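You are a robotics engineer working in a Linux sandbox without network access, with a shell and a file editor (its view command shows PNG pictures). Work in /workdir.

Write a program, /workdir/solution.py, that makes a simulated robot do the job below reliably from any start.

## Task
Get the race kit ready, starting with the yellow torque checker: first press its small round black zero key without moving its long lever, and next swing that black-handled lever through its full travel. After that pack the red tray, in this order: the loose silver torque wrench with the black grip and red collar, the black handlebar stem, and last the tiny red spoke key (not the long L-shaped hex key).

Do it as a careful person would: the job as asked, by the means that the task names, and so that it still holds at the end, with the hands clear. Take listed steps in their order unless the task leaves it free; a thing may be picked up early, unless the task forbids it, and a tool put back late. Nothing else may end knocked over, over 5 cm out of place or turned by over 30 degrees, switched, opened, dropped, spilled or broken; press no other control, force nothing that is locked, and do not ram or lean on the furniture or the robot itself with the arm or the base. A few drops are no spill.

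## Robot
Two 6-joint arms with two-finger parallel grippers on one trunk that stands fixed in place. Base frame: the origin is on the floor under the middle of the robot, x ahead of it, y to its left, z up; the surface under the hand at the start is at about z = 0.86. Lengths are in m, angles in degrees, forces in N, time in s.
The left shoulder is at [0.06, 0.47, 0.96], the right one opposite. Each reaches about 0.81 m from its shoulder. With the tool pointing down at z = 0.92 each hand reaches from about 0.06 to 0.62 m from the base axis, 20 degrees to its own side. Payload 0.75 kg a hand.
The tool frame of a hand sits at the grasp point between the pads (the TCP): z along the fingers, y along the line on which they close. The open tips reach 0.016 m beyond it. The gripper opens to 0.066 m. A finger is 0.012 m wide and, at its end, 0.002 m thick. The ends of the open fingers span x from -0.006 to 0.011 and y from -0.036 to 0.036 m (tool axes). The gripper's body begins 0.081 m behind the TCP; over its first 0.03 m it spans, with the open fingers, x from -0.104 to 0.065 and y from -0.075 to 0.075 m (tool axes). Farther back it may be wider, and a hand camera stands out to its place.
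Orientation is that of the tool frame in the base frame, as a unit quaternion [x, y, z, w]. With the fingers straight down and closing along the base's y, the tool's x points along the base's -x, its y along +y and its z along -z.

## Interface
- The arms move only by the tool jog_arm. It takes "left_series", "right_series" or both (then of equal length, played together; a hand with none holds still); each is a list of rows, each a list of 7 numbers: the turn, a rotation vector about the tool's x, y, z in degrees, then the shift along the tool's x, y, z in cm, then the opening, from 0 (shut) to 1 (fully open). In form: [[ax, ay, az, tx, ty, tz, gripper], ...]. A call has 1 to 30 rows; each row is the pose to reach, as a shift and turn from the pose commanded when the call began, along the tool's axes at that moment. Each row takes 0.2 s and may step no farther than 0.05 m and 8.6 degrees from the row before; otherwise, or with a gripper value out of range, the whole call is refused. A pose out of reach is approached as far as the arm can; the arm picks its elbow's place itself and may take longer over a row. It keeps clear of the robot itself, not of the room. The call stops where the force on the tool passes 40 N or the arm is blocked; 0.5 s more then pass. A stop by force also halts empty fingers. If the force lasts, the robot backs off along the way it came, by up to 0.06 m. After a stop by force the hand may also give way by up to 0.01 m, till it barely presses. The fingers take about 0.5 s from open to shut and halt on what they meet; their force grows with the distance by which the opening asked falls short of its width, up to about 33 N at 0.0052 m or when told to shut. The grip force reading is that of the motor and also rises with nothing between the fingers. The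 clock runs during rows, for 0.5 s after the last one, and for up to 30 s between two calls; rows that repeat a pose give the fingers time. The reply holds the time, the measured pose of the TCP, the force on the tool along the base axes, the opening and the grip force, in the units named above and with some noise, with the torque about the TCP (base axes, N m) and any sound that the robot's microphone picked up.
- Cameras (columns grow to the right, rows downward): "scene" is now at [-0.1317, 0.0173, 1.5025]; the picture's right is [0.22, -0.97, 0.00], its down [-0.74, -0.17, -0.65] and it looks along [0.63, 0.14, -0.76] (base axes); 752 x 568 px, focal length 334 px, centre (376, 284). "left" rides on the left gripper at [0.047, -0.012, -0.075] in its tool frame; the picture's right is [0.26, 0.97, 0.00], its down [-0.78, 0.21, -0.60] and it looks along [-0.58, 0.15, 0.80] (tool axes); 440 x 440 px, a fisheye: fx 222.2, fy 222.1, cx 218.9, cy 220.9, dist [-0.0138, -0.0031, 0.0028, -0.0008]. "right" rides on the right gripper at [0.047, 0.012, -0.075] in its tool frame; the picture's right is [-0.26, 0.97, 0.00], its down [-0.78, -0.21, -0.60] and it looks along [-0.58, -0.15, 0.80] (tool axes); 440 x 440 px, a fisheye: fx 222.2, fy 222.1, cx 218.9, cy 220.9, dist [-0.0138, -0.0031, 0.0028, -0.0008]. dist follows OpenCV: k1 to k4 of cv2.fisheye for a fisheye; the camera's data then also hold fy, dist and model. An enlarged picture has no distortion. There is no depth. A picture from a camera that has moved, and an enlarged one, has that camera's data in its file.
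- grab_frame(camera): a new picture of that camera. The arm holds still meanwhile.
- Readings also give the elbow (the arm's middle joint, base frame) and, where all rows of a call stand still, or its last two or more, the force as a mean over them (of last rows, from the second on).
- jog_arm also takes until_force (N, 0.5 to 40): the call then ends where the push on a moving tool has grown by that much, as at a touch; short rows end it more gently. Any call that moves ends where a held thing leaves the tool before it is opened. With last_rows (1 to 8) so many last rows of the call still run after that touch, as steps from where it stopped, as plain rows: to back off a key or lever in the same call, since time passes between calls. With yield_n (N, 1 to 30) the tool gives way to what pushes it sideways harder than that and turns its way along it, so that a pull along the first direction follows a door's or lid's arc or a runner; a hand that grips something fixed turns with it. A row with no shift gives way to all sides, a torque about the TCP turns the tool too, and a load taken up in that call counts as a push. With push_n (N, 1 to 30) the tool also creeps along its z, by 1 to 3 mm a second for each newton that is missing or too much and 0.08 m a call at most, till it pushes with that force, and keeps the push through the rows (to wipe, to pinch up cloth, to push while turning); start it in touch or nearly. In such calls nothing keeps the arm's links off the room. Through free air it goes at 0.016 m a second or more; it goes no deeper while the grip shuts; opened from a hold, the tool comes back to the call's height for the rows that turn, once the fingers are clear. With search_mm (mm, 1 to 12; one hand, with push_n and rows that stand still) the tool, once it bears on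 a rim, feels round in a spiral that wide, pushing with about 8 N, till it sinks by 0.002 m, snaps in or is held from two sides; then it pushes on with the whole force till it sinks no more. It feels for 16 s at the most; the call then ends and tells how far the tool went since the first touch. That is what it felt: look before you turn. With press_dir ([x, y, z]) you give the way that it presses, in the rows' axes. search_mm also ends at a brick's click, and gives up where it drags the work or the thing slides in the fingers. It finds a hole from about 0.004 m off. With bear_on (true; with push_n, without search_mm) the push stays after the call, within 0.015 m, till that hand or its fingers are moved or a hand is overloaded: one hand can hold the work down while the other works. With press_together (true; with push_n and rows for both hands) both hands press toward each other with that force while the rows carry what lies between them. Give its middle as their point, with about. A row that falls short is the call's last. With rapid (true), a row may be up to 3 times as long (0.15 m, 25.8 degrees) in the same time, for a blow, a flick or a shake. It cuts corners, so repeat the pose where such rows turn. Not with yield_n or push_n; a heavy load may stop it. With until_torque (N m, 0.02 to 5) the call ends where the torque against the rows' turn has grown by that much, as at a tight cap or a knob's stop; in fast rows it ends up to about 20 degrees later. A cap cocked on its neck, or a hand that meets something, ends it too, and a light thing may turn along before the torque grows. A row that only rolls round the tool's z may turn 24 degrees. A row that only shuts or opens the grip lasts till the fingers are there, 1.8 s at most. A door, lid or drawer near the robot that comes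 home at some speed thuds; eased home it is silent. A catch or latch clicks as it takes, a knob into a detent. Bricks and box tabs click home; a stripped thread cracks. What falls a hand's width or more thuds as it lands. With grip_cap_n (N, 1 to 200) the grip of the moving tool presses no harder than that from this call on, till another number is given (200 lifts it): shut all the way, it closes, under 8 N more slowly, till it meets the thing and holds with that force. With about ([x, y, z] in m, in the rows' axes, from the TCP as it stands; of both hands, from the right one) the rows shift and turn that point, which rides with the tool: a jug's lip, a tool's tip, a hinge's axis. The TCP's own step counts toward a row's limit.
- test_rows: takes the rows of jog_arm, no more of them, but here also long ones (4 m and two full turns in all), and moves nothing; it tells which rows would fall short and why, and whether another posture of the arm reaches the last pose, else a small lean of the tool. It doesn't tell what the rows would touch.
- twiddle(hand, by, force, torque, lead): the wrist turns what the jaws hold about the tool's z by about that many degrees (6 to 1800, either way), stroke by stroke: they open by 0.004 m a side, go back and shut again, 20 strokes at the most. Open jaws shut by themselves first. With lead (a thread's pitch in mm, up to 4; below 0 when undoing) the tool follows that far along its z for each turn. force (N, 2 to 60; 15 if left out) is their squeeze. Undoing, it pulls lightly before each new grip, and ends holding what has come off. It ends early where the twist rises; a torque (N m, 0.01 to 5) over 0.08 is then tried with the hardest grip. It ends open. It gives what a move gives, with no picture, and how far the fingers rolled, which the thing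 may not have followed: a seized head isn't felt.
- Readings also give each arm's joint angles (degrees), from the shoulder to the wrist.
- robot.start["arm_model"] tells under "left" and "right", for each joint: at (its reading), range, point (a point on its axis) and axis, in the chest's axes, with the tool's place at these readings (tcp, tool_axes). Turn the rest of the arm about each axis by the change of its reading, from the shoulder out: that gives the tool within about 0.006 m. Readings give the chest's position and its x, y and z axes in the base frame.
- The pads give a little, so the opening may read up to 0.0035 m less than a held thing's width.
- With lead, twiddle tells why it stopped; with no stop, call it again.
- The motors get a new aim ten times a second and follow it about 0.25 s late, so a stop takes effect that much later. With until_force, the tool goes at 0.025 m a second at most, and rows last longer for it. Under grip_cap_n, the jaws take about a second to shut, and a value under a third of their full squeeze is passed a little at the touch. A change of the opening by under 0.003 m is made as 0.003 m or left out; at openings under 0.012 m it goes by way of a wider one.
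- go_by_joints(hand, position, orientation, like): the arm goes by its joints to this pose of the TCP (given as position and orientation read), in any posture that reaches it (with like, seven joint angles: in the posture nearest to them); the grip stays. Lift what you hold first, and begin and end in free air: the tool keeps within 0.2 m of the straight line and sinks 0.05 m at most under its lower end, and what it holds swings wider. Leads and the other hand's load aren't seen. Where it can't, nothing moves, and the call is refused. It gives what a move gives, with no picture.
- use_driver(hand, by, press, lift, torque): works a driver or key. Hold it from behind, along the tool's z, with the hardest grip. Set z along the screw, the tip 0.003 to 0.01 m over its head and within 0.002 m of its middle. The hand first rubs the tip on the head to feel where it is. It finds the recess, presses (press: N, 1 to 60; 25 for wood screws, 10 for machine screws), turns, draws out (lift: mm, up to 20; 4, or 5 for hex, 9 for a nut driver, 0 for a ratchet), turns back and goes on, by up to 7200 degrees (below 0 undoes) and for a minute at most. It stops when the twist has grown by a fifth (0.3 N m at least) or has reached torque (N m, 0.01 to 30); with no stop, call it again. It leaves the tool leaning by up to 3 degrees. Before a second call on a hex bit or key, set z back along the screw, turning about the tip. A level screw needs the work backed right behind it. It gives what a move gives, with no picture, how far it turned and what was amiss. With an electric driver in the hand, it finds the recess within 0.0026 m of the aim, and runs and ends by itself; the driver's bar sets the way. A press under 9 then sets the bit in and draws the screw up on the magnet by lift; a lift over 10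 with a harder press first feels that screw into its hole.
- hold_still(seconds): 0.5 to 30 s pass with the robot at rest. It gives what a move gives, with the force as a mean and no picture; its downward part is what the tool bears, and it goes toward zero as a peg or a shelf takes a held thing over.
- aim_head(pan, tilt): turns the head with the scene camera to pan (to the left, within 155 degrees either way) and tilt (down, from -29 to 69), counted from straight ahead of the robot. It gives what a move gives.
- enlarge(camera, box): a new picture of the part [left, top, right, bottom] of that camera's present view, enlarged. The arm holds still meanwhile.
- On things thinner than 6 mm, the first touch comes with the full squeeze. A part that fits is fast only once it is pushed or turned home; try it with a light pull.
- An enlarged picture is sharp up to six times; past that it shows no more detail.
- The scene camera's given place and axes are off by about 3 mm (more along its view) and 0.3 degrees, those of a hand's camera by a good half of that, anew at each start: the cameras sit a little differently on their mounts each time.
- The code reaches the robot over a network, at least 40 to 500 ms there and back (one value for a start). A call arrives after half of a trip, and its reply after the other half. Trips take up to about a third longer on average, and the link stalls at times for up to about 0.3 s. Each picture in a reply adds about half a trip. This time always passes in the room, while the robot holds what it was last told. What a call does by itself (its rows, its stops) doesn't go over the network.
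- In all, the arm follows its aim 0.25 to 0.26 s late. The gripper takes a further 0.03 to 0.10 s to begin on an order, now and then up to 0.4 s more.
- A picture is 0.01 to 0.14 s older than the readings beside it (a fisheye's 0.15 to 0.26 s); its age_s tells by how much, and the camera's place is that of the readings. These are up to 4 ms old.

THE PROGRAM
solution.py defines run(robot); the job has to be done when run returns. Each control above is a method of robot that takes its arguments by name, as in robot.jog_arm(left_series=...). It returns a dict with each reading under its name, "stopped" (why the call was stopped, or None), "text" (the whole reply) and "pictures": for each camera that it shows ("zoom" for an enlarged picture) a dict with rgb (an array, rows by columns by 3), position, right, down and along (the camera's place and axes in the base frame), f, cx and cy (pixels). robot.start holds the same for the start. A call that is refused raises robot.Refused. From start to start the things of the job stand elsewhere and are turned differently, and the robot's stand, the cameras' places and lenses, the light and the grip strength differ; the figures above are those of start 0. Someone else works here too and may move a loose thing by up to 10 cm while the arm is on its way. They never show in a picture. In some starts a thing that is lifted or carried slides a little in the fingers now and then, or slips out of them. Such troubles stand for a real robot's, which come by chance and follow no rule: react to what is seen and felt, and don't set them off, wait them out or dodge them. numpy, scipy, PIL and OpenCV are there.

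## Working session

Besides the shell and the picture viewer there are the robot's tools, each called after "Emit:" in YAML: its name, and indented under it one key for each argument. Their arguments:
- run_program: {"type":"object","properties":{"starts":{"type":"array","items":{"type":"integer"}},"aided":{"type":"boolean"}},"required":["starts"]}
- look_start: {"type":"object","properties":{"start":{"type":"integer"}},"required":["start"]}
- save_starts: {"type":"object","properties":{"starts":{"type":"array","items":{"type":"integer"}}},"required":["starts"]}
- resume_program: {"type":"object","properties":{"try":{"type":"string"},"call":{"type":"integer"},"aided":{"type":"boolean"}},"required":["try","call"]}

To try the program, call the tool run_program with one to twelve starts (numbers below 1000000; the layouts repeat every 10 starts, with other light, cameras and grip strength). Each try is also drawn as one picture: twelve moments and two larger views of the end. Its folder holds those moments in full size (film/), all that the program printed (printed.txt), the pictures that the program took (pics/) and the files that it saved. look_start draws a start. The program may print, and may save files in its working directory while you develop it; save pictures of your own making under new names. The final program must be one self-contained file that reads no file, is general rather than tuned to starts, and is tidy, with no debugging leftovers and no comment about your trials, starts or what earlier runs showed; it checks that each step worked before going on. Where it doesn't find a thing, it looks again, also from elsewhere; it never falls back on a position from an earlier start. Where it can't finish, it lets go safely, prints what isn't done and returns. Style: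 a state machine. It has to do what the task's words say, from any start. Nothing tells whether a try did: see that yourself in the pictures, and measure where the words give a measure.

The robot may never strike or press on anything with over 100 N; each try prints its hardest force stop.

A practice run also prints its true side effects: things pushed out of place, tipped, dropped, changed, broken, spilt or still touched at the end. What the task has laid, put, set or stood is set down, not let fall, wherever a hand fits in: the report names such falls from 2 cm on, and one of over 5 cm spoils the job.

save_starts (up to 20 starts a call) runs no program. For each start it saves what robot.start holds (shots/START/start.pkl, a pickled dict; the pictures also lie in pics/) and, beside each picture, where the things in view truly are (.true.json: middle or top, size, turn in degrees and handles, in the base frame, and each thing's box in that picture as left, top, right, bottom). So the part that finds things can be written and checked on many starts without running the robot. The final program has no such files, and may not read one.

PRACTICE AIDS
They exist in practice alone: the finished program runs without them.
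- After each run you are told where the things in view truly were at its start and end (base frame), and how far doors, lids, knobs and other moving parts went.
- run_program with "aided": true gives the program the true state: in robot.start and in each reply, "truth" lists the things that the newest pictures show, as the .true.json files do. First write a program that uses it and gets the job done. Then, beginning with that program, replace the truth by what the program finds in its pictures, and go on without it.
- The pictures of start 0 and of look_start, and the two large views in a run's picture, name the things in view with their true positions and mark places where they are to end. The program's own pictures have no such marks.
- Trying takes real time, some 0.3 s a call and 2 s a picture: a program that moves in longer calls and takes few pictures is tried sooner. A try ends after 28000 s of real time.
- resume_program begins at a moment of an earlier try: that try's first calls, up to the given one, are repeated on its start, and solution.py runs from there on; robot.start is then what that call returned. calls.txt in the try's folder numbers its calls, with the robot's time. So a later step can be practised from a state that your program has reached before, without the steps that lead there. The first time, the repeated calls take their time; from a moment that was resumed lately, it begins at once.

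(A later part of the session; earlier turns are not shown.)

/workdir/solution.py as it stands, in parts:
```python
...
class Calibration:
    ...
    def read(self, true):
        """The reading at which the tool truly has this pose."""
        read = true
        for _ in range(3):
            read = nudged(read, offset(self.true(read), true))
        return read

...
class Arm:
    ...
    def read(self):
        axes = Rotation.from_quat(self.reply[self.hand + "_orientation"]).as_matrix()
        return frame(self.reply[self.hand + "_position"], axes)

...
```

View /workdir/view/m.png

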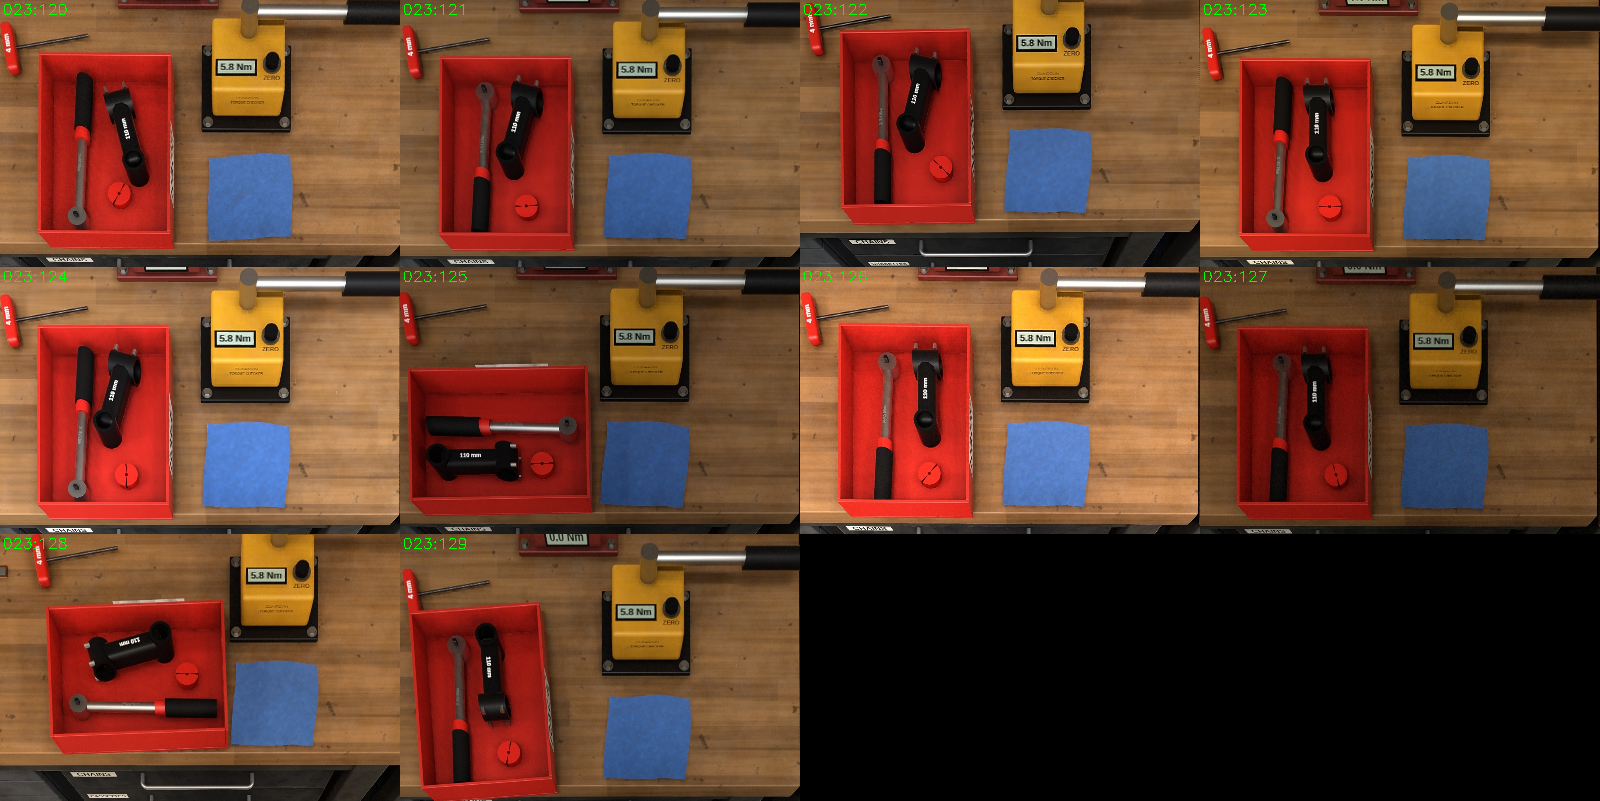

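```bash
cd /workdir && cat dev/build.sh && dev/build.sh final && wc -l solution.py && python3 -c "import ast;ast.parse(open('solution.py').read())" && grep -nE "open\(|pickle|json|truth|start [0-9]|trial|debug|TODO|imwrite|savez|\.save\(" solution.py; diff -rq src dev/src_ctx8; sed -n 1,420p solution.py
```

```text
#!/bin/bash
cd /workdir
if [ "$1" = final ]; then cat src/*.py > solution.py; else cat src/*.py dev/devtools.py > solution.py; fi
python3 -c "import solution" && wc -l solution.py
1870 solution.py
1870 solution.py
661:                while (trial := score(values + step * move)) > best:
662:                    values, best = values + step * move, trial
685:        trial = placed(values)
686:        return sum(view.gain(shape, trial) for view in views) - 1e-6 / cell ** 2 * (values ** 2).sum() / 4
1194:    """Kalman estimate of what parts an arm's readings from the truth: joint offsets, the place of
"""Get the race kit ready: zero and exercise the torque checker, then pack wrench, stem and spoke key.

The head camera finds the things by fitting their shapes to its pictures. The hand cameras match the
grain of the bench against the head camera's view, which corrects the arms' readings. Each move is
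planned against the shapes found, and the state machine in Job checks it before it goes on.
Lengths are in m and angles in radians, unless noted; poses are 4 x 4 matrices in the base frame.
"""
from contextlib import suppress
from enum import Enum, auto
from types import SimpleNamespace
from typing import NamedTuple

import cv2
import numpy as np
from scipy.spatial.transform import Rotation

BENCH = 0.86
HANDS = ("right", "left")
UP = np.array([0.0, 0.0, 1.0])
rad = np.radians


class Trouble(Exception):
    """A step did not work out; the state machine looks again and decides anew."""


# ---------------------------------------------------------------- geometry

def rot(vector):
    return Rotation.from_rotvec(vector).as_matrix()


def rotvec(matrix):
    return Rotation.from_matrix(matrix).as_rotvec()


def about(axis, angle):
    """Rotation matrices about coordinate axis 0, 1 or 2 for any array of angles."""
    angle = np.asarray(angle, float)
    i, j = (axis + 1) % 3, (axis + 2) % 3
    out = np.zeros(angle.shape + (3, 3))
    out[..., axis, axis] = 1
    out[..., i, i] = out[..., j, j] = np.cos(angle)
    out[..., j, i] = np.sin(angle)
    out[..., i, j] = -np.sin(angle)
    return out


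def frame(position, axes=np.eye(3)):
    """Homogeneous poses from positions and rotation matrices."""
    position = np.asarray(position, float)
    shape = np.broadcast_shapes(position.shape[:-1], axes.shape[:-2])
    out = np.zeros(shape + (4, 4))
    out[..., :3, :3], out[..., :3, 3], out[..., 3, 3] = axes, position, 1
    return out


def lying(x, y, yaw, z=BENCH):
    return frame(np.stack(np.broadcast_arrays(x, y, z), -1), about(2, yaw))


def inverse(pose):
    back = np.swapaxes(pose[..., :3, :3], -1, -2)
    return frame(-(back @ pose[..., :3, 3:])[..., 0], back)


def apply(pose, points):
    return np.asarray(points, float) @ np.swapaxes(pose[..., :3, :3], -1, -2) + pose[..., None, :3, 3]


def spot(pose, point):
    return pose[..., :3, :3] @ np.asarray(point, float) + pose[..., :3, 3]


def shifted(pose, shift):
    out = pose.copy()
    out[..., :3, 3] += shift
    return out


def nudged(pose, change):
    """The pose after a shift and a turn about its own origin, both in base axes."""
    return frame(pose[:3, 3] + change[:3], rot(change[3:]) @ pose[:3, :3])


def offset(pose, other):
    """The change that nudges one pose into the other."""
    return np.r_[other[:3, 3] - pose[:3, 3], rotvec(other[:3, :3] @ pose[:3, :3].T)]


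def heading(pose):
    return np.arctan2(pose[..., 1, 0], pose[..., 0, 0])


def wrapped(angle, period=2 * np.pi):
    return (angle + period / 2) % period - period / 2


def pointing_down(yaw, pitch=0.0, roll=0.0):
    """Tool axes with the fingers down. The hand camera trails behind the heading yaw;
    pitch swings the tips ahead and roll swings them to the left."""
    return about(2, yaw) @ about(0, roll) @ about(1, -np.asarray(pitch)) @ np.diag([-1.0, 1.0, -1.0])


def straight(start, end, step=0.03, turn=rad(6)):
    """Evenly spaced poses after start, up to and including end."""
    change = offset(start, end)
    count = int(np.ceil(max(np.linalg.norm(change[:3]) / step, np.linalg.norm(change[3:]) / turn, 1)))
    return [nudged(start, change * (i + 1) / count) for i in range(count)]


class Linkage:
    """Closed-form kinematics of one arm: base, shoulder and elbow joints and a ball wrist."""

    TOOL = about(1, -np.pi / 2) @ np.diag([-1.0, 1.0, -1.0])

    def __init__(self, model, chest):
        shoulder, elbow, wrist = (np.array(model["point"][i]) for i in (1, 3, 5))
        self.shoulder = shoulder + chest
        self.upper = np.linalg.norm(elbow - shoulder)
        self.fore = np.linalg.norm(wrist - elbow)
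        self.hand = np.linalg.norm(np.array(model["tcp"]) - wrist)
        self.limits = rad([model["range"][i][1] for i in (4, 5, 6)])

    def joints(self, pose):
        """Joint angles for tool poses, and how far the arm is from being stretched."""
        wrist = pose[..., :3, 3] - self.hand * pose[..., :3, 2] - self.shoulder
        out, span = np.hypot(wrist[..., 0], wrist[..., 1]), np.linalg.norm(wrist, axis=-1)
        base, dip = np.arctan2(wrist[..., 1], wrist[..., 0]), np.arctan2(-wrist[..., 2], out)
        a, b = self.upper, self.fore
        upper = dip - np.arccos(np.clip((a * a + span * span - b * b) / (2 * a * span), -1, 1))
        fore = dip + np.arccos(np.clip((b * b + span * span - a * a) / (2 * b * span), -1, 1))
        w = about(1, -fore) @ about(2, -base) @ pose[..., :3, :3] @ self.TOOL.T
        angles = np.stack([base, upper, fore - upper, np.arctan2(w[..., 1, 0], -w[..., 2, 0]),
                           np.arccos(np.clip(w[..., 0, 0], -1, 1)), np.arctan2(w[..., 0, 1], w[..., 0, 2])], -1)
        return angles, a + b - span

    def chain(self, angles):
        """The tool pose for joint angles, with a point on each joint's axis and that axis."""
        base = about(2, angles[..., 0])
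        upper, fore = base @ about(1, angles[..., 1]), base @ about(1, angles[..., 1] + angles[..., 2])
        rolled = fore @ about(0, angles[..., 3])
        axes = rolled @ about(1, angles[..., 4]) @ about(0, angles[..., 5]) @ self.TOOL
        elbow = self.shoulder + self.upper * upper[..., 0]
        wrist = elbow + self.fore * fore[..., 0]
        shoulder = np.broadcast_to(self.shoulder, elbow.shape)
        return (frame(wrist + self.hand * axes[..., 2], axes),
                np.stack([shoulder, shoulder, elbow, wrist, wrist, wrist], -2),
                np.stack([base[..., 2], base[..., 1], base[..., 1], fore[..., 0], rolled[..., 1], axes[..., 2]], -2))

    def spare(self, pose):
        """How far tool poses are from full stretch; negative where a joint comes near its limit."""
        angles, spare = self.joints(pose)
        wrist = np.abs(angles[..., 3:])
        free = ((wrist < self.limits - rad([95, 3, 12])).all(-1) & (wrist[..., 1] > rad(20))
                & (spare < 0.40) & (np.abs(angles[..., 0]) < rad(100)))
        return np.where(free, spare, -1.0)

    def within_reach(self, pose, spare=0.003):
        """Tool poses drawn in towards the shoulder, at their height, as far as the reach demands."""
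        wrist = pose[..., :3, 3] - self.hand * pose[..., :3, 2] - self.shoulder
        most = np.sqrt((self.upper + self.fore - spare) ** 2 - wrist[..., 2] ** 2)
        excess = np.maximum(1 - most / np.hypot(wrist[..., 0], wrist[..., 1]), 0)
        return shifted(pose, -excess[..., None] * wrist * [1, 1, 0])

    def arc(self, start, end, rise=0.0):
        """Close-set poses between two tool poses that keep the joints within range, arched by rise.
        The arm swings about its base mostly while it is drawn in, but does not bow back towards the bench's edge."""
        (first, spare_first), (last, spare_last) = self.joints(start), self.joints(end)
        share = np.linspace(0, 1, 161)
        shares = np.tile(share[:, None], 6)
        shares[:, 0] += np.clip((spare_first - spare_last) / 0.05, -1, 1) * share * (1 - share)
        path = self.chain(first + shares * (last - first))[0]
        arch = np.minimum(1, 5 * np.minimum(share, 1 - share))
        line = np.linspace(start[:3, 3], end[:3, 3], len(share))
        path[:, 0, 3], path[:, 2, 3] = np.maximum(path[:, 0, 3], line[:, 0]), line[:, 2] + rise * arch
        spare = spare_first + share * (spare_last - spare_first) + 0.03 * arch
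        return self.within_reach(path, np.minimum(spare, 0.055))


def paced(path, step, turn=rad(6)):
    """Rows picked from a close-set path, with a gentle start and end."""
    moves = np.linalg.norm(np.diff(path[:, :3, 3], axis=0), axis=1)
    turns = np.linalg.norm(rotvec(path[1:, :3, :3] @ np.swapaxes(path[:-1, :3, :3], 1, 2)), axis=1)
    effort = np.r_[0, np.cumsum(np.maximum(moves / step, turns / turn))]
    count = int(np.ceil(effort[-1]))
    marks = (np.arange(count) + 0.5) * effort[-1] / max(count, 1)
    return list(path[np.searchsorted(effort, marks)]) + [path[-1]]


# ---------------------------------------------------------------- pictures and the bench map

GRID_ORIGIN = np.array([0.12, -0.62])
GRID_SIZE = (700, 1240)
CELL = 0.001
WOOD_TINT = np.array([0.31, 0.43])


class Camera:
    """A picture together with the lens and the pose it was taken from."""

    def __init__(self, picture):
        self.rgb = picture["rgb"]
        u, _, vt = np.linalg.svd(np.array([picture["right"], picture["down"], picture["along"]], float).T)
        self.pose = frame(picture["position"], u @ vt)
        self.focal = np.array([picture["f"], picture.get("fy", picture["f"])])
        self.centre = np.array([picture["cx"], picture["cy"]])
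        self.fisheye = picture["dist"] if picture.get("model") == "fisheye" else None

    @property
    def eye(self):
        return self.pose[:3, 3]

    def project(self, points):
        local = (np.asarray(points, float) - self.eye) @ self.pose[:3, :3]
        if self.fisheye is None:
            scale = 1 / np.maximum(local[..., 2], 1e-6)
        else:
            aside = np.maximum(np.hypot(local[..., 0], local[..., 1]), 1e-9)
            angle = np.arctan2(aside, local[..., 2])
            scale = angle * np.polyval(np.r_[self.fisheye[::-1], 1], angle * angle) / aside
        return local[..., :2] * scale[..., None] * self.focal + self.centre

    def sample(self, layers, points):
        """The values of picture-sized layers where a grid of points appears."""
        pixels = np.clip(self.project(points), -9, 9999).astype(np.float32)
        return [cv2.remap(layer, pixels, None, cv2.INTER_LINEAR) for layer in layers]


def grid_points():
    x, y = (origin + CELL * np.arange(size) for origin, size in zip(GRID_ORIGIN, GRID_SIZE))
    return np.stack(np.broadcast_arrays(x[:, None], y[None, :], BENCH), -1)


def blur(layer, sigma):
    return cv2.GaussianBlur(layer, (0, 0), sigma)


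def square(size):
    return np.ones((size, size), np.uint8)


def tints(rgb):
    """Log ratios of red to green and of green to blue, and log brightness."""
    level = np.log(blur(rgb.astype(np.float32), 0.8) + 6)
    return level[..., 0] - level[..., 1], level[..., 1] - level[..., 2], level.mean(-1)


class WhiteBalance:
    """Rids one camera's pictures of their colour cast, as told by the bench's wood in the first of them."""

    def __init__(self):
        self.gains = None

    def corrected(self, picture):
        if self.gains is None:
            *ratios, light = tints(picture["rgb"])
            lit, wood = np.stack(ratios, -1)[light > 3.9], WOOD_TINT
            for reach in (0.3, 0.2, 0.15):
                near = lit[(np.abs(lit - wood) < reach).all(-1)]
                wood = np.median(near, 0) if len(near) > 1000 else wood
            warm, yellow = WOOD_TINT - wood
            self.gains = np.exp(np.float32([warm, 0, -yellow]) - (warm - yellow) / 3)
        return Camera({**picture, "rgb": picture["rgb"] * self.gains})


def flat_layers(rgb):
    """Log brightness of a picture and its masks of bare wood and of cloth."""
    warm, yellow, light = tints(rgb)
    wood = (warm > 0.17) & (warm < 0.56) & (yellow > 0.22) & (yellow < 0.78)
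    lit = wood & (light > 3.9)
    wood &= light > (np.median(light[lit]) if lit.any() else 4.6) - 0.75
    cloth = (warm < -0.2) & (yellow < -0.2) & (light > 3.6)
    masks = [cv2.erode(cv2.morphologyEx(m.astype(np.uint8), cv2.MORPH_CLOSE, square(3)), square(3))
             for m in (wood, cloth)]
    return [np.log(rgb.astype(np.float32) @ np.float32([0.35, 0.45, 0.2]) + 6)] + [m.astype(np.float32) for m in masks]


def grain(light, masks):
    """The fine texture inside each mask at unit contrast, and how far it can be trusted."""
    texture, trust = np.zeros_like(light), np.zeros_like(light)
    for mask in masks:
        mask = cv2.erode(mask.astype(np.uint8), square(3)).astype(np.float32)
        if mask.sum() < 200:
            continue

        def mean(layer, sigma):
            return blur(layer * mask, sigma) / (blur(mask, sigma) + 1e-4)

        fine = mean(light, 1.3) - mean(light, 5)
        fine -= mean(fine, 5)
        contrast = np.sqrt(mean(np.minimum(fine * fine, 0.04 ** 2), 12) + 0.003 ** 2)
        weight = np.clip((blur(mask, 2.5) - 0.55) / 0.35, 0, 1) * mask
        texture += 2.5 * np.tanh(fine / contrast / 2.5) * weight
        trust += weight
    return texture, trust


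def drift(points, eye, pivot):
    """How many cells the bench points seen by a camera move per unit nudge of it about a pivot."""
    rays = points - eye
    flat = np.zeros(points.shape[:-1] + (2, 3))
    flat[..., 0, 0] = flat[..., 1, 1] = 1
    flat[..., 2] = -rays[..., :2] / rays[..., 2:]
    return np.concatenate([flat, np.cross((points - pivot)[..., None, :], flat)], -1) / CELL


class GrainMap:
    """The grain of the bench top as the head camera sees it. Matching a hand camera's picture
    against it tells where that hand truly is, in the same frame as the things on the bench."""

    PATCH = 32

    def __init__(self, cameras):
        self.points = grid_points()
        layers = [flat_layers(camera.rgb) for camera in cameras]
        cloth = sum(c.sample(each[2:], self.points)[0] for c, each in zip(cameras, layers)) > 0.5
        self.bare = cv2.dilate(cloth.astype(np.uint8), square(7)) > 0
        self.cloth = cv2.morphologyEx(self.bare.astype(np.uint8), cv2.MORPH_CLOSE, square(51)) > 0
        self.points[..., 2] += 0.002 * self.cloth
        self.texture, self.trust = np.zeros((2,) + GRID_SIZE, np.float32)
        for camera, each in zip(cameras, layers):
            light, wood, cloth = camera.sample(each, self.points)
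            texture, trust = grain(light, [wood > 0.95, cloth > 0.95])
            self.bare |= wood > 0.5
            better = trust > self.trust + 0.05
            self.texture[better], self.trust[better] = texture[better], trust[better]
        self.front = GRID_ORIGIN[0] + CELL * np.argmax(self.bare[:, 320:920].mean(1) > 0.4)

    def locate(self, camera, mount, guess, free, spread):
        """Refine a guess of the tool pose that a hand camera is mounted on, given the guess's standard
        deviations. Returns the pose and the information matrix of the match, or None."""
        tool, camera.pose = guess, guess @ mount
        light, wood, cloth = flat_layers(camera.rgb)
        layers = [light, wood * free, cloth * free]
        half = int(min(0.3, 0.1 + camera.eye[2] - BENCH) / CELL)
        middle = ((camera.eye[:2] - GRID_ORIGIN) / CELL).astype(int)
        window = tuple(slice(max(m - half, 0), min(m + half, size)) for m, size in zip(middle, GRID_SIZE))
        points, known, known_trust = self.points[window], self.texture[window], self.trust[window]

        def seen_from(pose):
            camera.pose = pose @ mount
            light, wood, cloth = camera.sample(layers, points)
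            sharp = ((points - camera.eye) ** 2).sum(-1) / (camera.eye[2] - BENCH) / camera.focal[0] < 0.0028
            return grain(light, [(wood > 0.95) & sharp, (cloth > 0.95) & sharp])

        for share, reach, draws in ((1.0, 45, 60000), (0.3, 12, 3000)) if spread[3] > rad(1) else ((1.0, 15, 6000),):
            change = self._search(*seen_from(tool), window, camera.eye, tool[:3, 3], spread * share, reach, draws)
            if change is None:
                return None
            tool = nudged(tool, change)
        for _ in range(6):
            texture, trust = seen_from(tool)
            used = (trust > 0.8) & (known_trust > 0.8)
            used[::2] = used[:, ::2] = False
            if used.sum() < 1000:
                return None
            down, across = np.gradient((texture + known) / 2)
            flow = drift(points[used], camera.eye, tool[:3, 3])
            slopes = down[used, None] * flow[:, 0] + across[used, None] * flow[:, 1]
            misfit = (texture - known)[used]
            likeness = blur(texture * known, 8) / (np.sqrt(blur(texture ** 2, 8) * blur(known ** 2, 8)) + 1e-3)
            weighted = slopes * (np.clip(likeness[used], 0.05, 1) ** 2 / (1 + misfit ** 2) / 10)[:, None]
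            information = weighted.T @ slopes
            tool = nudged(tool, 1.3 * np.linalg.solve(information + np.diag(1 / spread ** 2),
                                                      weighted.T @ misfit - offset(guess, tool) / spread ** 2))
        if np.corrcoef(texture[used], known[used])[0, 1] < 0.55:
            return None
        return tool, information

    def _search(self, texture, trust, window, eye, pivot, spread, reach, draws):
        """The nudge that best suits the correlation surfaces of all patches at once."""
        size, known, points = self.PATCH, np.pad(self.texture, reach), self.points[window]
        surfaces, middles = [], []
        for i in range(0, texture.shape[0] - size, size):
            for j in range(0, texture.shape[1] - size, size):
                patch = np.s_[i:i + size, j:j + size]
                if trust[patch].mean() > 0.25:
                    around = known[window[0].start + i:, window[1].start + j:][:size + 2 * reach, :size + 2 * reach]
                    surfaces.append(np.pad(cv2.matchTemplate(around, texture[patch], cv2.TM_CCORR), 1))
                    middles.append(np.tensordot(trust[patch], points[patch], 2) / trust[patch].sum())
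        if len(surfaces) < 4:
            return None
        flow = drift(np.array(middles), eye, pivot).reshape(-1, 6).astype(np.float32)
        broad = np.array([cv2.dilate(s, np.ones((3, 5), np.uint8)) for s in surfaces])
        width = 2 * reach + 3
        first = np.arange(len(surfaces)) * width * width

        def score(changes, stack):
            cells = np.clip((changes.astype(np.float32) @ flow.T + reach + 1.5).astype(np.int32), 0, width - 1)
            return (stack.ravel()[first + cells[:, 0::2] * width + cells[:, 1::2]].sum(1)
                    - 30 * ((changes / spread) ** 2).sum(1))

        random = np.random.default_rng(0)
        changes = random.standard_normal((draws, 6)) * spread
        changes = changes[np.argsort(-score(changes, broad))[:150]]
        stride = np.linalg.cholesky(np.linalg.inv(flow.T @ flow / len(surfaces) / 9 + np.diag(1 / spread ** 2)))
        for k, scale in enumerate((1, 1, 0.7, 0.7, 0.5, 0.5, 0.3, 0.3, 0.2)):
            tries = changes[:, None] + scale * random.standard_normal((len(changes), 30, 6)) @ stride.T
            tries[:, 0] = changes
            scores = score(tries.reshape(-1, 6), broad if k < 3 else np.array(surfaces)).reshape(-1, 30)
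            changes = tries[np.arange(len(changes)), scores.argmax(1)]
        return changes[scores.max(1).argmax()]


# ---------------------------------------------------------------- the things and how they are found

RED, BLACK, STEEL, YELLOW, ANY = range(5)
GOOD_MATCH = 0.48


class Part:
    """A convex piece of a thing: a box, or a rod along its own z."""

    def __init__(self, colour, pose, half, is_rod):
        self.colour, self.pose, self.half, self.is_rod = colour, pose, np.array(half), is_rod
        if is_rod:
            ring = np.linspace(0, 2 * np.pi, 20, endpoint=False)
            unit = [(np.cos(a), np.sin(a), z) for z in (-1, 1) for a in ring]
        else:
```

```bash
cd /workdir && sed -n 420,830p solution.py
```

```text
        else:
            unit = [(x, y, z) for z in (-1, 1) for x in (-1, 1) for y in (-1, 1)]
        self.corners = apply(pose, np.array(unit) * self.half)

    def distance(self, points):
        """Signed distance of points given in the thing's frame."""
        local = np.abs((points - self.pose[:3, 3]) @ self.pose[:3, :3])
        beyond = local - self.half
        if self.is_rod:
            beyond = np.stack([np.hypot(local[..., 0], local[..., 1]) - self.half[0], beyond[..., 2]], -1)
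        return np.linalg.norm(np.maximum(beyond, 0), axis=-1) + np.minimum(beyond.max(-1), 0)

    def outline(self):
        """A sparse set of points on the surface, for clearance checks."""
        low, high = np.split(self.corners, 2)
        every = max(len(low) // 8, 1)
        shares = np.linspace(0, 1, int(np.ceil(self.half[2] / 0.015)) + 1)
        return np.vstack([(low + share * (high - low))[::every] for share in shares])


def box(colour, low, high):
    """Sizes of parts are given in mm."""
    low, high = np.array(low) / 1000, np.array(high) / 1000
    return Part(colour, frame((low + high) / 2), (high - low) / 2, False)


def rod(colour, start, end, radius):
    start, end = np.array(start) / 1000, np.array(end) / 1000
    length = np.linalg.norm(end - start)
    axes = Rotation.align_vectors([end - start], [UP])[0].as_matrix()
    return Part(colour, frame((start + end) / 2, axes), (radius / 1000, radius / 1000, length / 2), True)


class Shape:
    """The parts of a thing in its own frame, whose origin lies on what the thing rests on."""

    def __init__(self, name, parts):
        self.name, self.parts = name, parts
        self.colours = {part.colour for part in parts} - {ANY}
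        self.corners = np.vstack([part.corners for part in parts])
        self.outline = np.vstack([part.outline() for part in parts])
        self.middle = (self.corners.min(0) + self.corners.max(0)) / 2
        self.radius = np.linalg.norm((self.corners - self.middle)[:, :2], axis=1).max()

    def distance(self, points):
        return np.min([part.distance(points) for part in self.parts], 0)


TRAY_FLOOR, TRAY_RIM = 0.004, 0.05
ZERO_KEY = Shape("zero key", [rod(BLACK, (-55, -38, 60), (-55, -38, 70), 10.5)])
CHECKER = Shape("torque checker", [
    box(BLACK, (-115, -80, 0), (35, 80, 8)), box(YELLOW, (-94, -60, 8), (20, 60, 59)),
    box(ANY, (-79, -14, 59), (-50, 55, 60)), rod(ANY, (0, 0, 60), (0, 0, 94), 13.5),
    rod(ANY, (-55, -38, 59), (-55, -38, 61), 15)])
LEVER = Shape("lever", [rod(STEEL, (0, -13, 85), (0, -150, 85), 7.5), rod(BLACK, (0, -150, 85), (0, -250, 85), 12)])
CHECKER_AT_REST = Shape("torque checker", CHECKER.parts + ZERO_KEY.parts + LEVER.parts)
TRAY = Shape("red tray", [
    box(RED, (-150, -110, 0), (150, 110, 4)),
    box(RED, (-150, -110, 0), (150, -106, 50)), box(RED, (-150, 106, 0), (150, 110, 50)),
    box(RED, (-150, -110, 0), (-146, 110, 50)), box(RED, (146, -110, 0), (150, 110, 50))])
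WRENCH = Shape("torque wrench", [
    rod(BLACK, (-129, 0, 12.5), (-40, 0, 12.5), 12.5), rod(RED, (-40, 0, 12.5), (-22, 0, 12.5), 11),
    rod(STEEL, (-22, 0, 12.5), (100, 0, 12.5), 7.5), rod(STEEL, (113.5, 0, 0), (113.5, 0, 23), 15.5)])
STEM = Shape("stem", [
    rod(BLACK, (-56.5, 0, 0), (-56.5, 0, 40), 18), rod(BLACK, (-45, 0, 20), (45, 0, 20), 16),
    rod(BLACK, (52, -22, 20), (52, 22, 20), 20)])
SPOKE_KEY = Shape("spoke key", [rod(RED, (0, 0, 0), (0, 0, 12), 19)])


FINGER_TIP = 0.017
FINGER_MIDDLE = 0.002
FULL_GAP = 0.066
CAMERA_SEAT = np.array([0.047, 0.0, -0.075])


class Gripper:
    """The hand's convex pieces in the tool frame, for a given gap between the fingers."""

    def __init__(self, gap):
        half = gap * 500
        pieces = []
        for side in (1, -1):
            tip, wide, root = ([(2 + sx * x, side * (half + y), z) for sx, y in ((1, a), (1, b), (-1, b), (-1, a))]
                               for x, a, b, z in ((8, 0, 2, 17), (29, 6, 27, -50), (22, 7, 28, -74)))
            pieces += [(tip, wide, 12), (wide, root, 3)]
        for (x0, x1), (y0, y1), (z0, z1) in (((-20, 23), (-77, 77), (-72, -100)), ((-38, 32), (-77, 77), (-95, -108)),
                                             ((23, 66), (-25, 25), (-70, -97)), ((-105, -35), (-25, 25), (-98, -140)),
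                                             ((-30, 30), (-30, 30), (-108, -220))):
            ends = [[(x0, y, z0), (x1, y, z0), (x1, y, z1), (x0, y, z1)] for y in (y0, y1)]
            pieces.append((*ends, 14 if z0 == -72 else 4))
        self.parts = [SimpleNamespace(colour=ANY, corners=np.array(a + b) / 1000) for a, b, _ in pieces]
        self.clouds = [np.linspace(a, b, count).reshape(-1, 3) / 1000 for a, b, count in pieces]
        backs = [(cloud[1::4] + cloud[2::4]) / 2 for cloud in self.clouds[:4]]
        self.outline, self.body = np.vstack(self.clouds + backs), np.vstack(self.clouds[4:8])
        self.between = np.linspace([FINGER_MIDDLE, -gap / 2, FINGER_TIP], [FINGER_MIDDLE, gap / 2, FINGER_TIP], 28)

    def leaves_free(self, camera, tool):
        """Mask of the part of its own camera's picture that the hand does not cover."""
        covered = np.zeros(camera.rgb.shape[:2], np.uint8)
        for cloud in self.clouds[:5]:
            rings = apply(tool, cloud).reshape(-1, 4, 3)
            points = np.linspace(rings, np.roll(rings, 1, axis=1), 5).reshape(-1, 3)
            for piece in np.array_split(points[np.argsort(points @ tool[:3, 1])], 3 if cloud is self.clouds[4] else 1):
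                cv2.fillConvexPoly(covered, cv2.convexHull(camera.project(piece).astype(np.int32)), 1)
        rows, columns = np.indices(covered.shape)
        inside = np.hypot(columns - camera.centre[0], rows - camera.centre[1]) < camera.focal[0] * 1.02
        return (inside & (cv2.dilate(covered, square(9)) == 0)).astype(np.float32)


def colour_layers(rgb):
    """For each colour, +1 where a pixel shows it and -1 where it does not."""
    def above(value, level, width):
        return np.clip((value - level) / width + 0.5, 0, 1)

    warm, yellow, light = tints(rgb)
    wood = (warm > 0.2) & (warm < 0.5) & (yellow > 0.28) & (yellow < 0.7) & (light > 3.9)
    light = light - (np.median(light[wood]) if wood.mean() > 0.03 else 4.6)
    red = above(warm - 0.5 * np.maximum(yellow - 0.4, 0), 0.85, 0.3) * above(light + warm, -0.3, 0.3)
    plain = above(-np.maximum(np.abs(warm - 0.05), 0.8 * np.abs(yellow - 0.06)), -0.2, 0.1)
    dark = above(-light, 0.7, 0.3) * above(-warm, -0.6, 0.2)
    gold = above(yellow, 0.9, 0.3) * (1 - red)
    untinted = above(-warm - yellow - 0.22 * light, -0.32, 0.35) * above(warm + yellow, -0.4, 0.2)
    mirroring_red = above(-light - warm, 0.3, 0.3) * above(warm - 2 * yellow, 0.0, 0.2)
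    black = np.maximum(untinted * (0.5 + 0.5 * above(-light, 0.35, 0.4)), 0.7 * mirroring_red)
    steel = np.maximum(plain * (1 - 0.5 * dark), 0.5 * dark * untinted)
    return 2 * np.stack([red, black, steel, gold], -1).astype(np.float32) - 1


class Sight:
    """What is seen from one eye: one picture, or several enlargements. free masks the usable
    part of a picture; in_the_way lists the shapes and poses of arms in view."""

    def __init__(self, cameras, free=None, in_the_way=()):
        self.cameras, self.eye, self.in_the_way = cameras, cameras[0].eye, list(in_the_way)
        self.colours = [colour_layers(camera.rgb) for camera in cameras]
        self.free = [np.ones(c.rgb.shape[:2], np.float32) if free is None else free for c in cameras]

    def sample(self, layers, points):
        """One layer per camera merged at a grid of points, and the mask of the points in view."""
        merged, seen = 0, np.zeros(points.shape[:2], bool)
        for camera, layer, free in zip(self.cameras, layers, self.free):
            values, inside = camera.sample([layer, free], points)
            new = (inside > 0.99) & ~seen
            merged, seen = merged + values * (new[..., None] if values.ndim == 3 else new), seen | new
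        return merged, seen


class View:
    """A sight laid out on a level plane, with what other known things hide or account for blanked."""

    def __init__(self, sight, middle, half, cell, others):
        self.eye, self.cell = sight.eye, cell
        self.origin = np.array(middle) - np.r_[np.broadcast_to(half, 2), 0]
        x, y = (np.arange(0, 2 * h, cell) for h in np.broadcast_to(half, 2))
        self.points = self.origin + np.stack(np.broadcast_arrays(x[:, None], y[None, :], 0.0), -1)
        self.colours, self.open = sight.sample(sight.colours, self.points)
        self.gains = np.moveaxis(self.colours, -1, 0).copy()
        self.taken = np.zeros(self.gains.shape, bool)
        mirroring = np.maximum(self.gains[STEEL], np.minimum(-self.gains[RED], np.maximum(-self.gains[BLACK], 0)))
        for shape, pose in others + sight.in_the_way:
            for part in shape.parts:
                corners = apply(pose, part.corners)
                like = self.mask(corners, 0.0015)
                self.taken[slice(None) if part.colour == ANY else part.colour] |= like
                if shape is TRAY:
                    self.gains[STEEL][like] = mirroring[like]
                if corners[:, 2].max() > middle[2] + 0.002:
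                    corners[:, 2] = np.maximum(corners[:, 2], middle[2])
                    self.open &= ~self.mask(corners, 0.001)
        self.gains[self.taken] = np.minimum(self.gains[self.taken], 0)
        self.gains *= self.open

    def cells(self, points):
        """Where points appear, as columns and rows in sixteenths of a cell."""
        rays = points - self.eye
        flat = self.eye[:2] + rays[:, :2] * ((self.origin[2] - self.eye[2]) / np.minimum(rays[:, 2:], -0.01))
        return np.round((flat - self.origin[:2])[:, ::-1] / self.cell * 16).astype(np.int32)

    def grown(self, mask, distance):
        return cv2.dilate(mask.astype(np.uint8), square(2 * int(round(distance / self.cell)) + 1)) > 0

    def mask(self, corners, grow):
        out = np.zeros(self.open.shape, np.uint8)
        cv2.fillConvexPoly(out, cv2.convexHull(self.cells(corners)), 1, shift=4)
        return self.grown(out, grow)

    def paint(self, shape, pose):
        """The thing's colours as they would appear, counted from 1."""
        out = np.zeros(self.open.shape, np.uint8)
        cells = np.split(self.cells(apply(pose, shape.corners)), np.cumsum([len(part.corners) for part in shape.parts]))
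        layers = list(zip(shape.parts, cells))
        if shape is WRENCH:
            eye = spot(inverse(pose), self.eye)
            layers.sort(key=lambda layer: layer[0].half[2] - abs(layer[0].pose[0, 3] - eye[0]))
        for part, corners in layers:
            cv2.fillConvexPoly(out, cv2.convexHull(corners), part.colour + 1, shift=4)
        return out

    def gain(self, shape, pose):
        painted = self.paint(shape, pose)
        return sum(float(self.gains[c][painted == c + 1].sum()) for c in shape.colours)

    def quality(self, shape, pose):
        """How well the thing's colours fill its outline and end there (1 at best), and the share in view."""
        painted = self.paint(shape, pose)
        fills, spills = [], []
        for colour in shape.colours:
            inside, gain = painted == colour + 1, self.gains[colour]
            telling = inside & self.open & ~self.taken[colour]
            rim = self.grown(inside, 0.007) & ~self.grown(painted, 0.002)
            if telling.sum() > max(0.00006 / self.cell ** 2, 0.3 * (inside & self.open).sum()):
                fills.append((gain[telling].mean() + 1) / 2)
                spills.append((gain[rim] > 0.3).mean() if rim.any() else 0)
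        if not fills:
            return 0.0, 0.0
        return (np.mean(fills) + min(fills)) / 2 - np.mean(spills), self.open[painted > 0].mean()


class Match(NamedTuple):
    """Where a thing is seen, how well it fits there and which share of it is in view."""

    pose: np.ndarray
    quality: float
    share: float

    def merit(self):
        return self.quality * min(1.0, self.share / 0.45)


def climb(score, count, step=4.0, least=0.3):
    """Pattern search for the best of count values, starting from zeros."""
    units = np.eye(count)
    moves = [s * u for u in units for s in (1, -1)]
    pairs = [s * units[i] + t * units[j]
             for i in range(count) for j in range(i) for s in (0.7, -0.7) for t in (0.7, -0.7)]
    values = np.zeros(count)
    best = score(values)
    while step >= least:
        for choices in (moves, pairs):
            before = best
            for move in choices:
                while (trial := score(values + step * move)) > best:
                    values, best = values + step * move, trial
            if best > before:
                break
        else:
            step /= 2
    return values


def fit(shape, pose, sights, others, freedom=(0, 1, 5), pivot=None):
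    """Adjust a thing's pose to what is seen. freedom names the shifts (0 to 2) and turns (3 to 5)
    allowed, along the axes of pivot."""
    middle = spot(pose, shape.middle)
    pivot = frame(middle) if pivot is None else pivot
    cell = float(np.clip(shape.radius / 110, 0.0004, 0.0012))
    views = [View(sight, middle, 1.15 * shape.radius + 0.03, cell, others) for sight in sights]
    units = np.eye(6)[list(freedom)] * np.r_[[0.001] * 3, [0.0015 / shape.radius * (shape is not SPOKE_KEY)] * 3]
    relative = inverse(pivot) @ pose

    def placed(values):
        change = values @ units
        return pivot @ frame(change[:3], rot(change[3:])) @ relative

    def score(values):
        trial = placed(values)
        return sum(view.gain(shape, trial) for view in views) - 1e-6 / cell ** 2 * (values ** 2).sum() / 4

    pose = placed(climb(score, len(freedom)))
    quality, share = np.array([view.quality(shape, pose) for view in views]).T
    return Match(pose, quality @ share / (share.sum() + 1e-9), share.max())


def find(shape, sight, others, middle, half):
    """The best few matches of a thing lying within half the sides of a rectangle round a point of the bench."""
    cell = float(np.clip(shape.radius / 25, 0.002, 0.006))
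    middle = np.r_[middle[:2], BENCH + shape.middle[2]]
    view = View(sight, middle, np.add(half, shape.radius), cell, others)
    stencil = View(sight, middle, cell * np.ceil((shape.radius + 0.04) / cell), cell, [])
    anchor = (int(round((middle[0] - stencil.origin[0]) / cell)),) * 2
    best, best_yaw = np.full(view.open.shape, -np.inf, np.float32), np.zeros(view.open.shape)
    for yaw in [0.0] if shape is SPOKE_KEY else np.linspace(0, 2 * np.pi, 60, endpoint=False):
        turned = about(2, yaw)
        painted = stencil.paint(shape, frame(middle - turned @ shape.middle, turned))
        rim = stencil.grown(painted, 3 * cell) & ~stencil.grown(painted, cell)
        score = 0
        for colour in shape.colours:
            inside = painted == colour + 1
            near = rim & stencil.grown(inside, 3 * cell)
            kernel = inside / max(inside.sum(), 1) - 0.5 * near / max(near.sum(), 1)
            score = score + cv2.filter2D(view.gains[colour], -1, kernel.astype(np.float32), anchor=anchor)
        best_yaw[score > best] = yaw
        best = np.maximum(best, score)
    best[(np.abs(view.points[..., :2] - middle[:2]) > half).any(-1)] = -np.inf
    matches = []
    for _ in range(6):
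        at = np.unravel_index(best.argmax(), best.shape)
        for yaw in (best_yaw[at], best_yaw[at] + np.pi) if shape is STEM else (best_yaw[at],):
            turned = about(2, yaw)
            matches.append(fit(shape, frame(view.points[at] - turned @ shape.middle, turned), [sight], others))
        if max(map(Match.merit, matches)) > 0.75:
            break
        best[np.linalg.norm(view.points - view.points[at], axis=-1) < 0.04] = -np.inf
    return matches


def propped(shape, pose, eye):
    """Poses of a long thing that look alike from an eye: flat, and with either or both ends on the tray's rim."""
    ends = apply(pose, shape.middle + np.outer([-1, 1], [shape.radius, 0, 0]))
    rays = (eye - ends) / (eye - ends)[:, 2:]
    poses = []
    for heights in np.array([[0, 0], [0, 1], [1, 0], [1, 1]]) * TRAY_RIM:
        tail, head = ends + rays * (BENCH + shape.middle[2] + heights - ends[:, 2])[:, None]
        x, y, z = head - tail
        axes = about(2, np.arctan2(y, x)) @ about(1, -np.arctan2(z, np.hypot(x, y)))
        poses.append(frame((tail + head) / 2 - axes @ shape.middle, axes))
    return poses


def fit_in_depth(shape, pose, sights, others):
    """The best match of a long thing to two sights, given where the first alone would put it.
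    One end should be down, or both on the rim."""
    def credit(match):
        heights = apply(match.pose, np.outer([-1, 1], [shape.radius, 0, 0]))[:, 2] - BENCH
        return match.merit() - 6 * min(abs(heights.min()), np.abs(heights - TRAY_RIM).sum())

    return max((fit(shape, start, sights, others, (0, 1, 2, 4, 5), start @ frame(shape.middle))
                for start in propped(shape, pose, sights[0].eye)), key=credit)


def find_slit(sight, others, floor, half):
    """The best match of the spoke key within half the sides of a rectangle round a pose on its floor,
    told by the dark slit across its top. That gives its heading, and shows even against the red tray."""
    top, cell = 2 * SPOKE_KEY.middle[2] * UP, 0.0007
    view = View(sight, floor[:3, 3] + top, np.abs(floor[:2, :2]) @ np.broadcast_to(half, 2) + 0.035, cell, others)
    reds = [np.log(blur(camera.rgb[..., 0].astype(np.float32), 0.6) + 6) for camera in sight.cameras]
    shade = sight.sample(reds, view.points)[0]
    red = cv2.morphologyEx(view.colours[..., RED] * view.open, cv2.MORPH_CLOSE, square(11)) > 0.3
    groove = np.clip(cv2.morphologyEx(shade, cv2.MORPH_BLACKHAT, square(11)) / 0.2, 0, 1) * (red & view.open)
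    x, y = np.mgrid[-48:49, -48:49] * cell
    out = np.hypot(x, y)

    def mean(layer, mask):
        return cv2.filter2D(layer.astype(np.float32), -1, (mask / mask.sum()).astype(np.float32))

    hole, inside = mean(groove, out < 0.002), mean(red, out < 0.017)
    allowed = (np.abs(apply(inverse(floor), view.points)[..., :2]) <= half).all(-1)
    matches = []
    for yaw in rad(np.arange(0, 180, 6)):
        across, along = np.abs(x * np.cos(yaw) + y * np.sin(yaw)), y * np.cos(yaw) - x * np.sin(yaw)
        line = (across < 0.0009) & (out > 0.004) & (out < 0.017)
        halves = [mean(groove, line & (side * along > 0)) for side in (1, -1)]
        around = ((across > 0.004) & (out < 0.015)) / 4 + ((across < 0.002) & (out > 0.023) & (out < 0.033))
        score = np.where(allowed, (np.minimum(*halves) + hole) / 2 - mean(groove, around) - 2 * (1 - inside), -np.inf)
        at = np.unravel_index(score.argmax(), score.shape)
        matches.append(Match(frame(view.points[at] - top, about(2, yaw)), max(float(score[at]), 0.0), 1.0))
    return max(matches, key=Match.merit)


def confirm_key(disc, sight, others):
    """The spoke key's match, given the best red disc in sight. Without a slit that is something else,
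    and the key may lie in the tray, where no disc stands out."""
    slit, tray = find_slit(sight, others, disc.pose, 0.003), dict(others).get(TRAY)
    match = Match(frame(disc.pose[:3, 3], slit.pose[:3, :3]), (disc.merit() + slit.merit()) / 2, 1.0)
    if match.merit() > GOOD_MATCH or tray is None:
        return match
    return find_slit(sight, others, shifted(tray, TRAY_FLOOR * UP), TRAY.parts[0].half[:2] - 0.017)


# ---------------------------------------------------------------- planning

HOVER = 0.075
TIP_GAP = 0.002
CLOTH_FLAT, CLOTH_RIPPLED = 0.001, 0.0045

# Room that the hands keep out of, since the workshop's other gear stands there.
BEHIND_CHECKER = Shape("back of the bench", [
    box(ANY, (105, -100, 0), (300, 600, 40)), box(ANY, (165, -100, 0), (300, 600, 200))])
FAR_CORNERS = Shape("far corners", [
    box(ANY, (470, 450, 80), (800, 700, 300)), box(ANY, (470, -700, 80), (800, -450, 300))])


class Item(NamedTuple):
    """How a thing is handled."""

    shape: Shape
    holds: tuple      # where along it the pads may take it, best first
    height: float     # how high above its floor they take it
    core: tuple       # half the sides of the piece that comes between them
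    flat: bool        # whether that piece has flat sides, which turn to meet the pads
    sides: tuple      # headings of the hand that are square to it, in degrees
    skews: tuple      # turns of the hand away from these
    rolls: range      # how the hand may lean across it
    openings: tuple   # jaw openings for taking it
    widest: float     # the widest that the jaws stay when they hold it alone
    release: float    # jaw opening for leaving it
    bite: tuple       # how far the tips should reach past its middle, and how far they must
    depths: tuple     # limits to that reach; less of it takes less room at the sides
    setbacks: tuple   # how far short of its middle a slanting hand may stay
    spare: tuple      # reach to keep in hand when taking and leaving it, or joint friction trips the force stop
    weight: float     # how much it adds to the arm's droop

    @property
    def width(self):
        return 2 * self.core[1]


ITEMS = [
    Item(WRENCH, holds=(-0.002, 0.007, -0.009, 0.016, -0.031), height=0.0125, core=(0.008, 0.0075, 0.0), flat=False,
         sides=(0, 180), skews=(0,), rolls=range(-20, 21, 2),
         openings=(0.046, 0.034), widest=0.024, release=0.034,
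```

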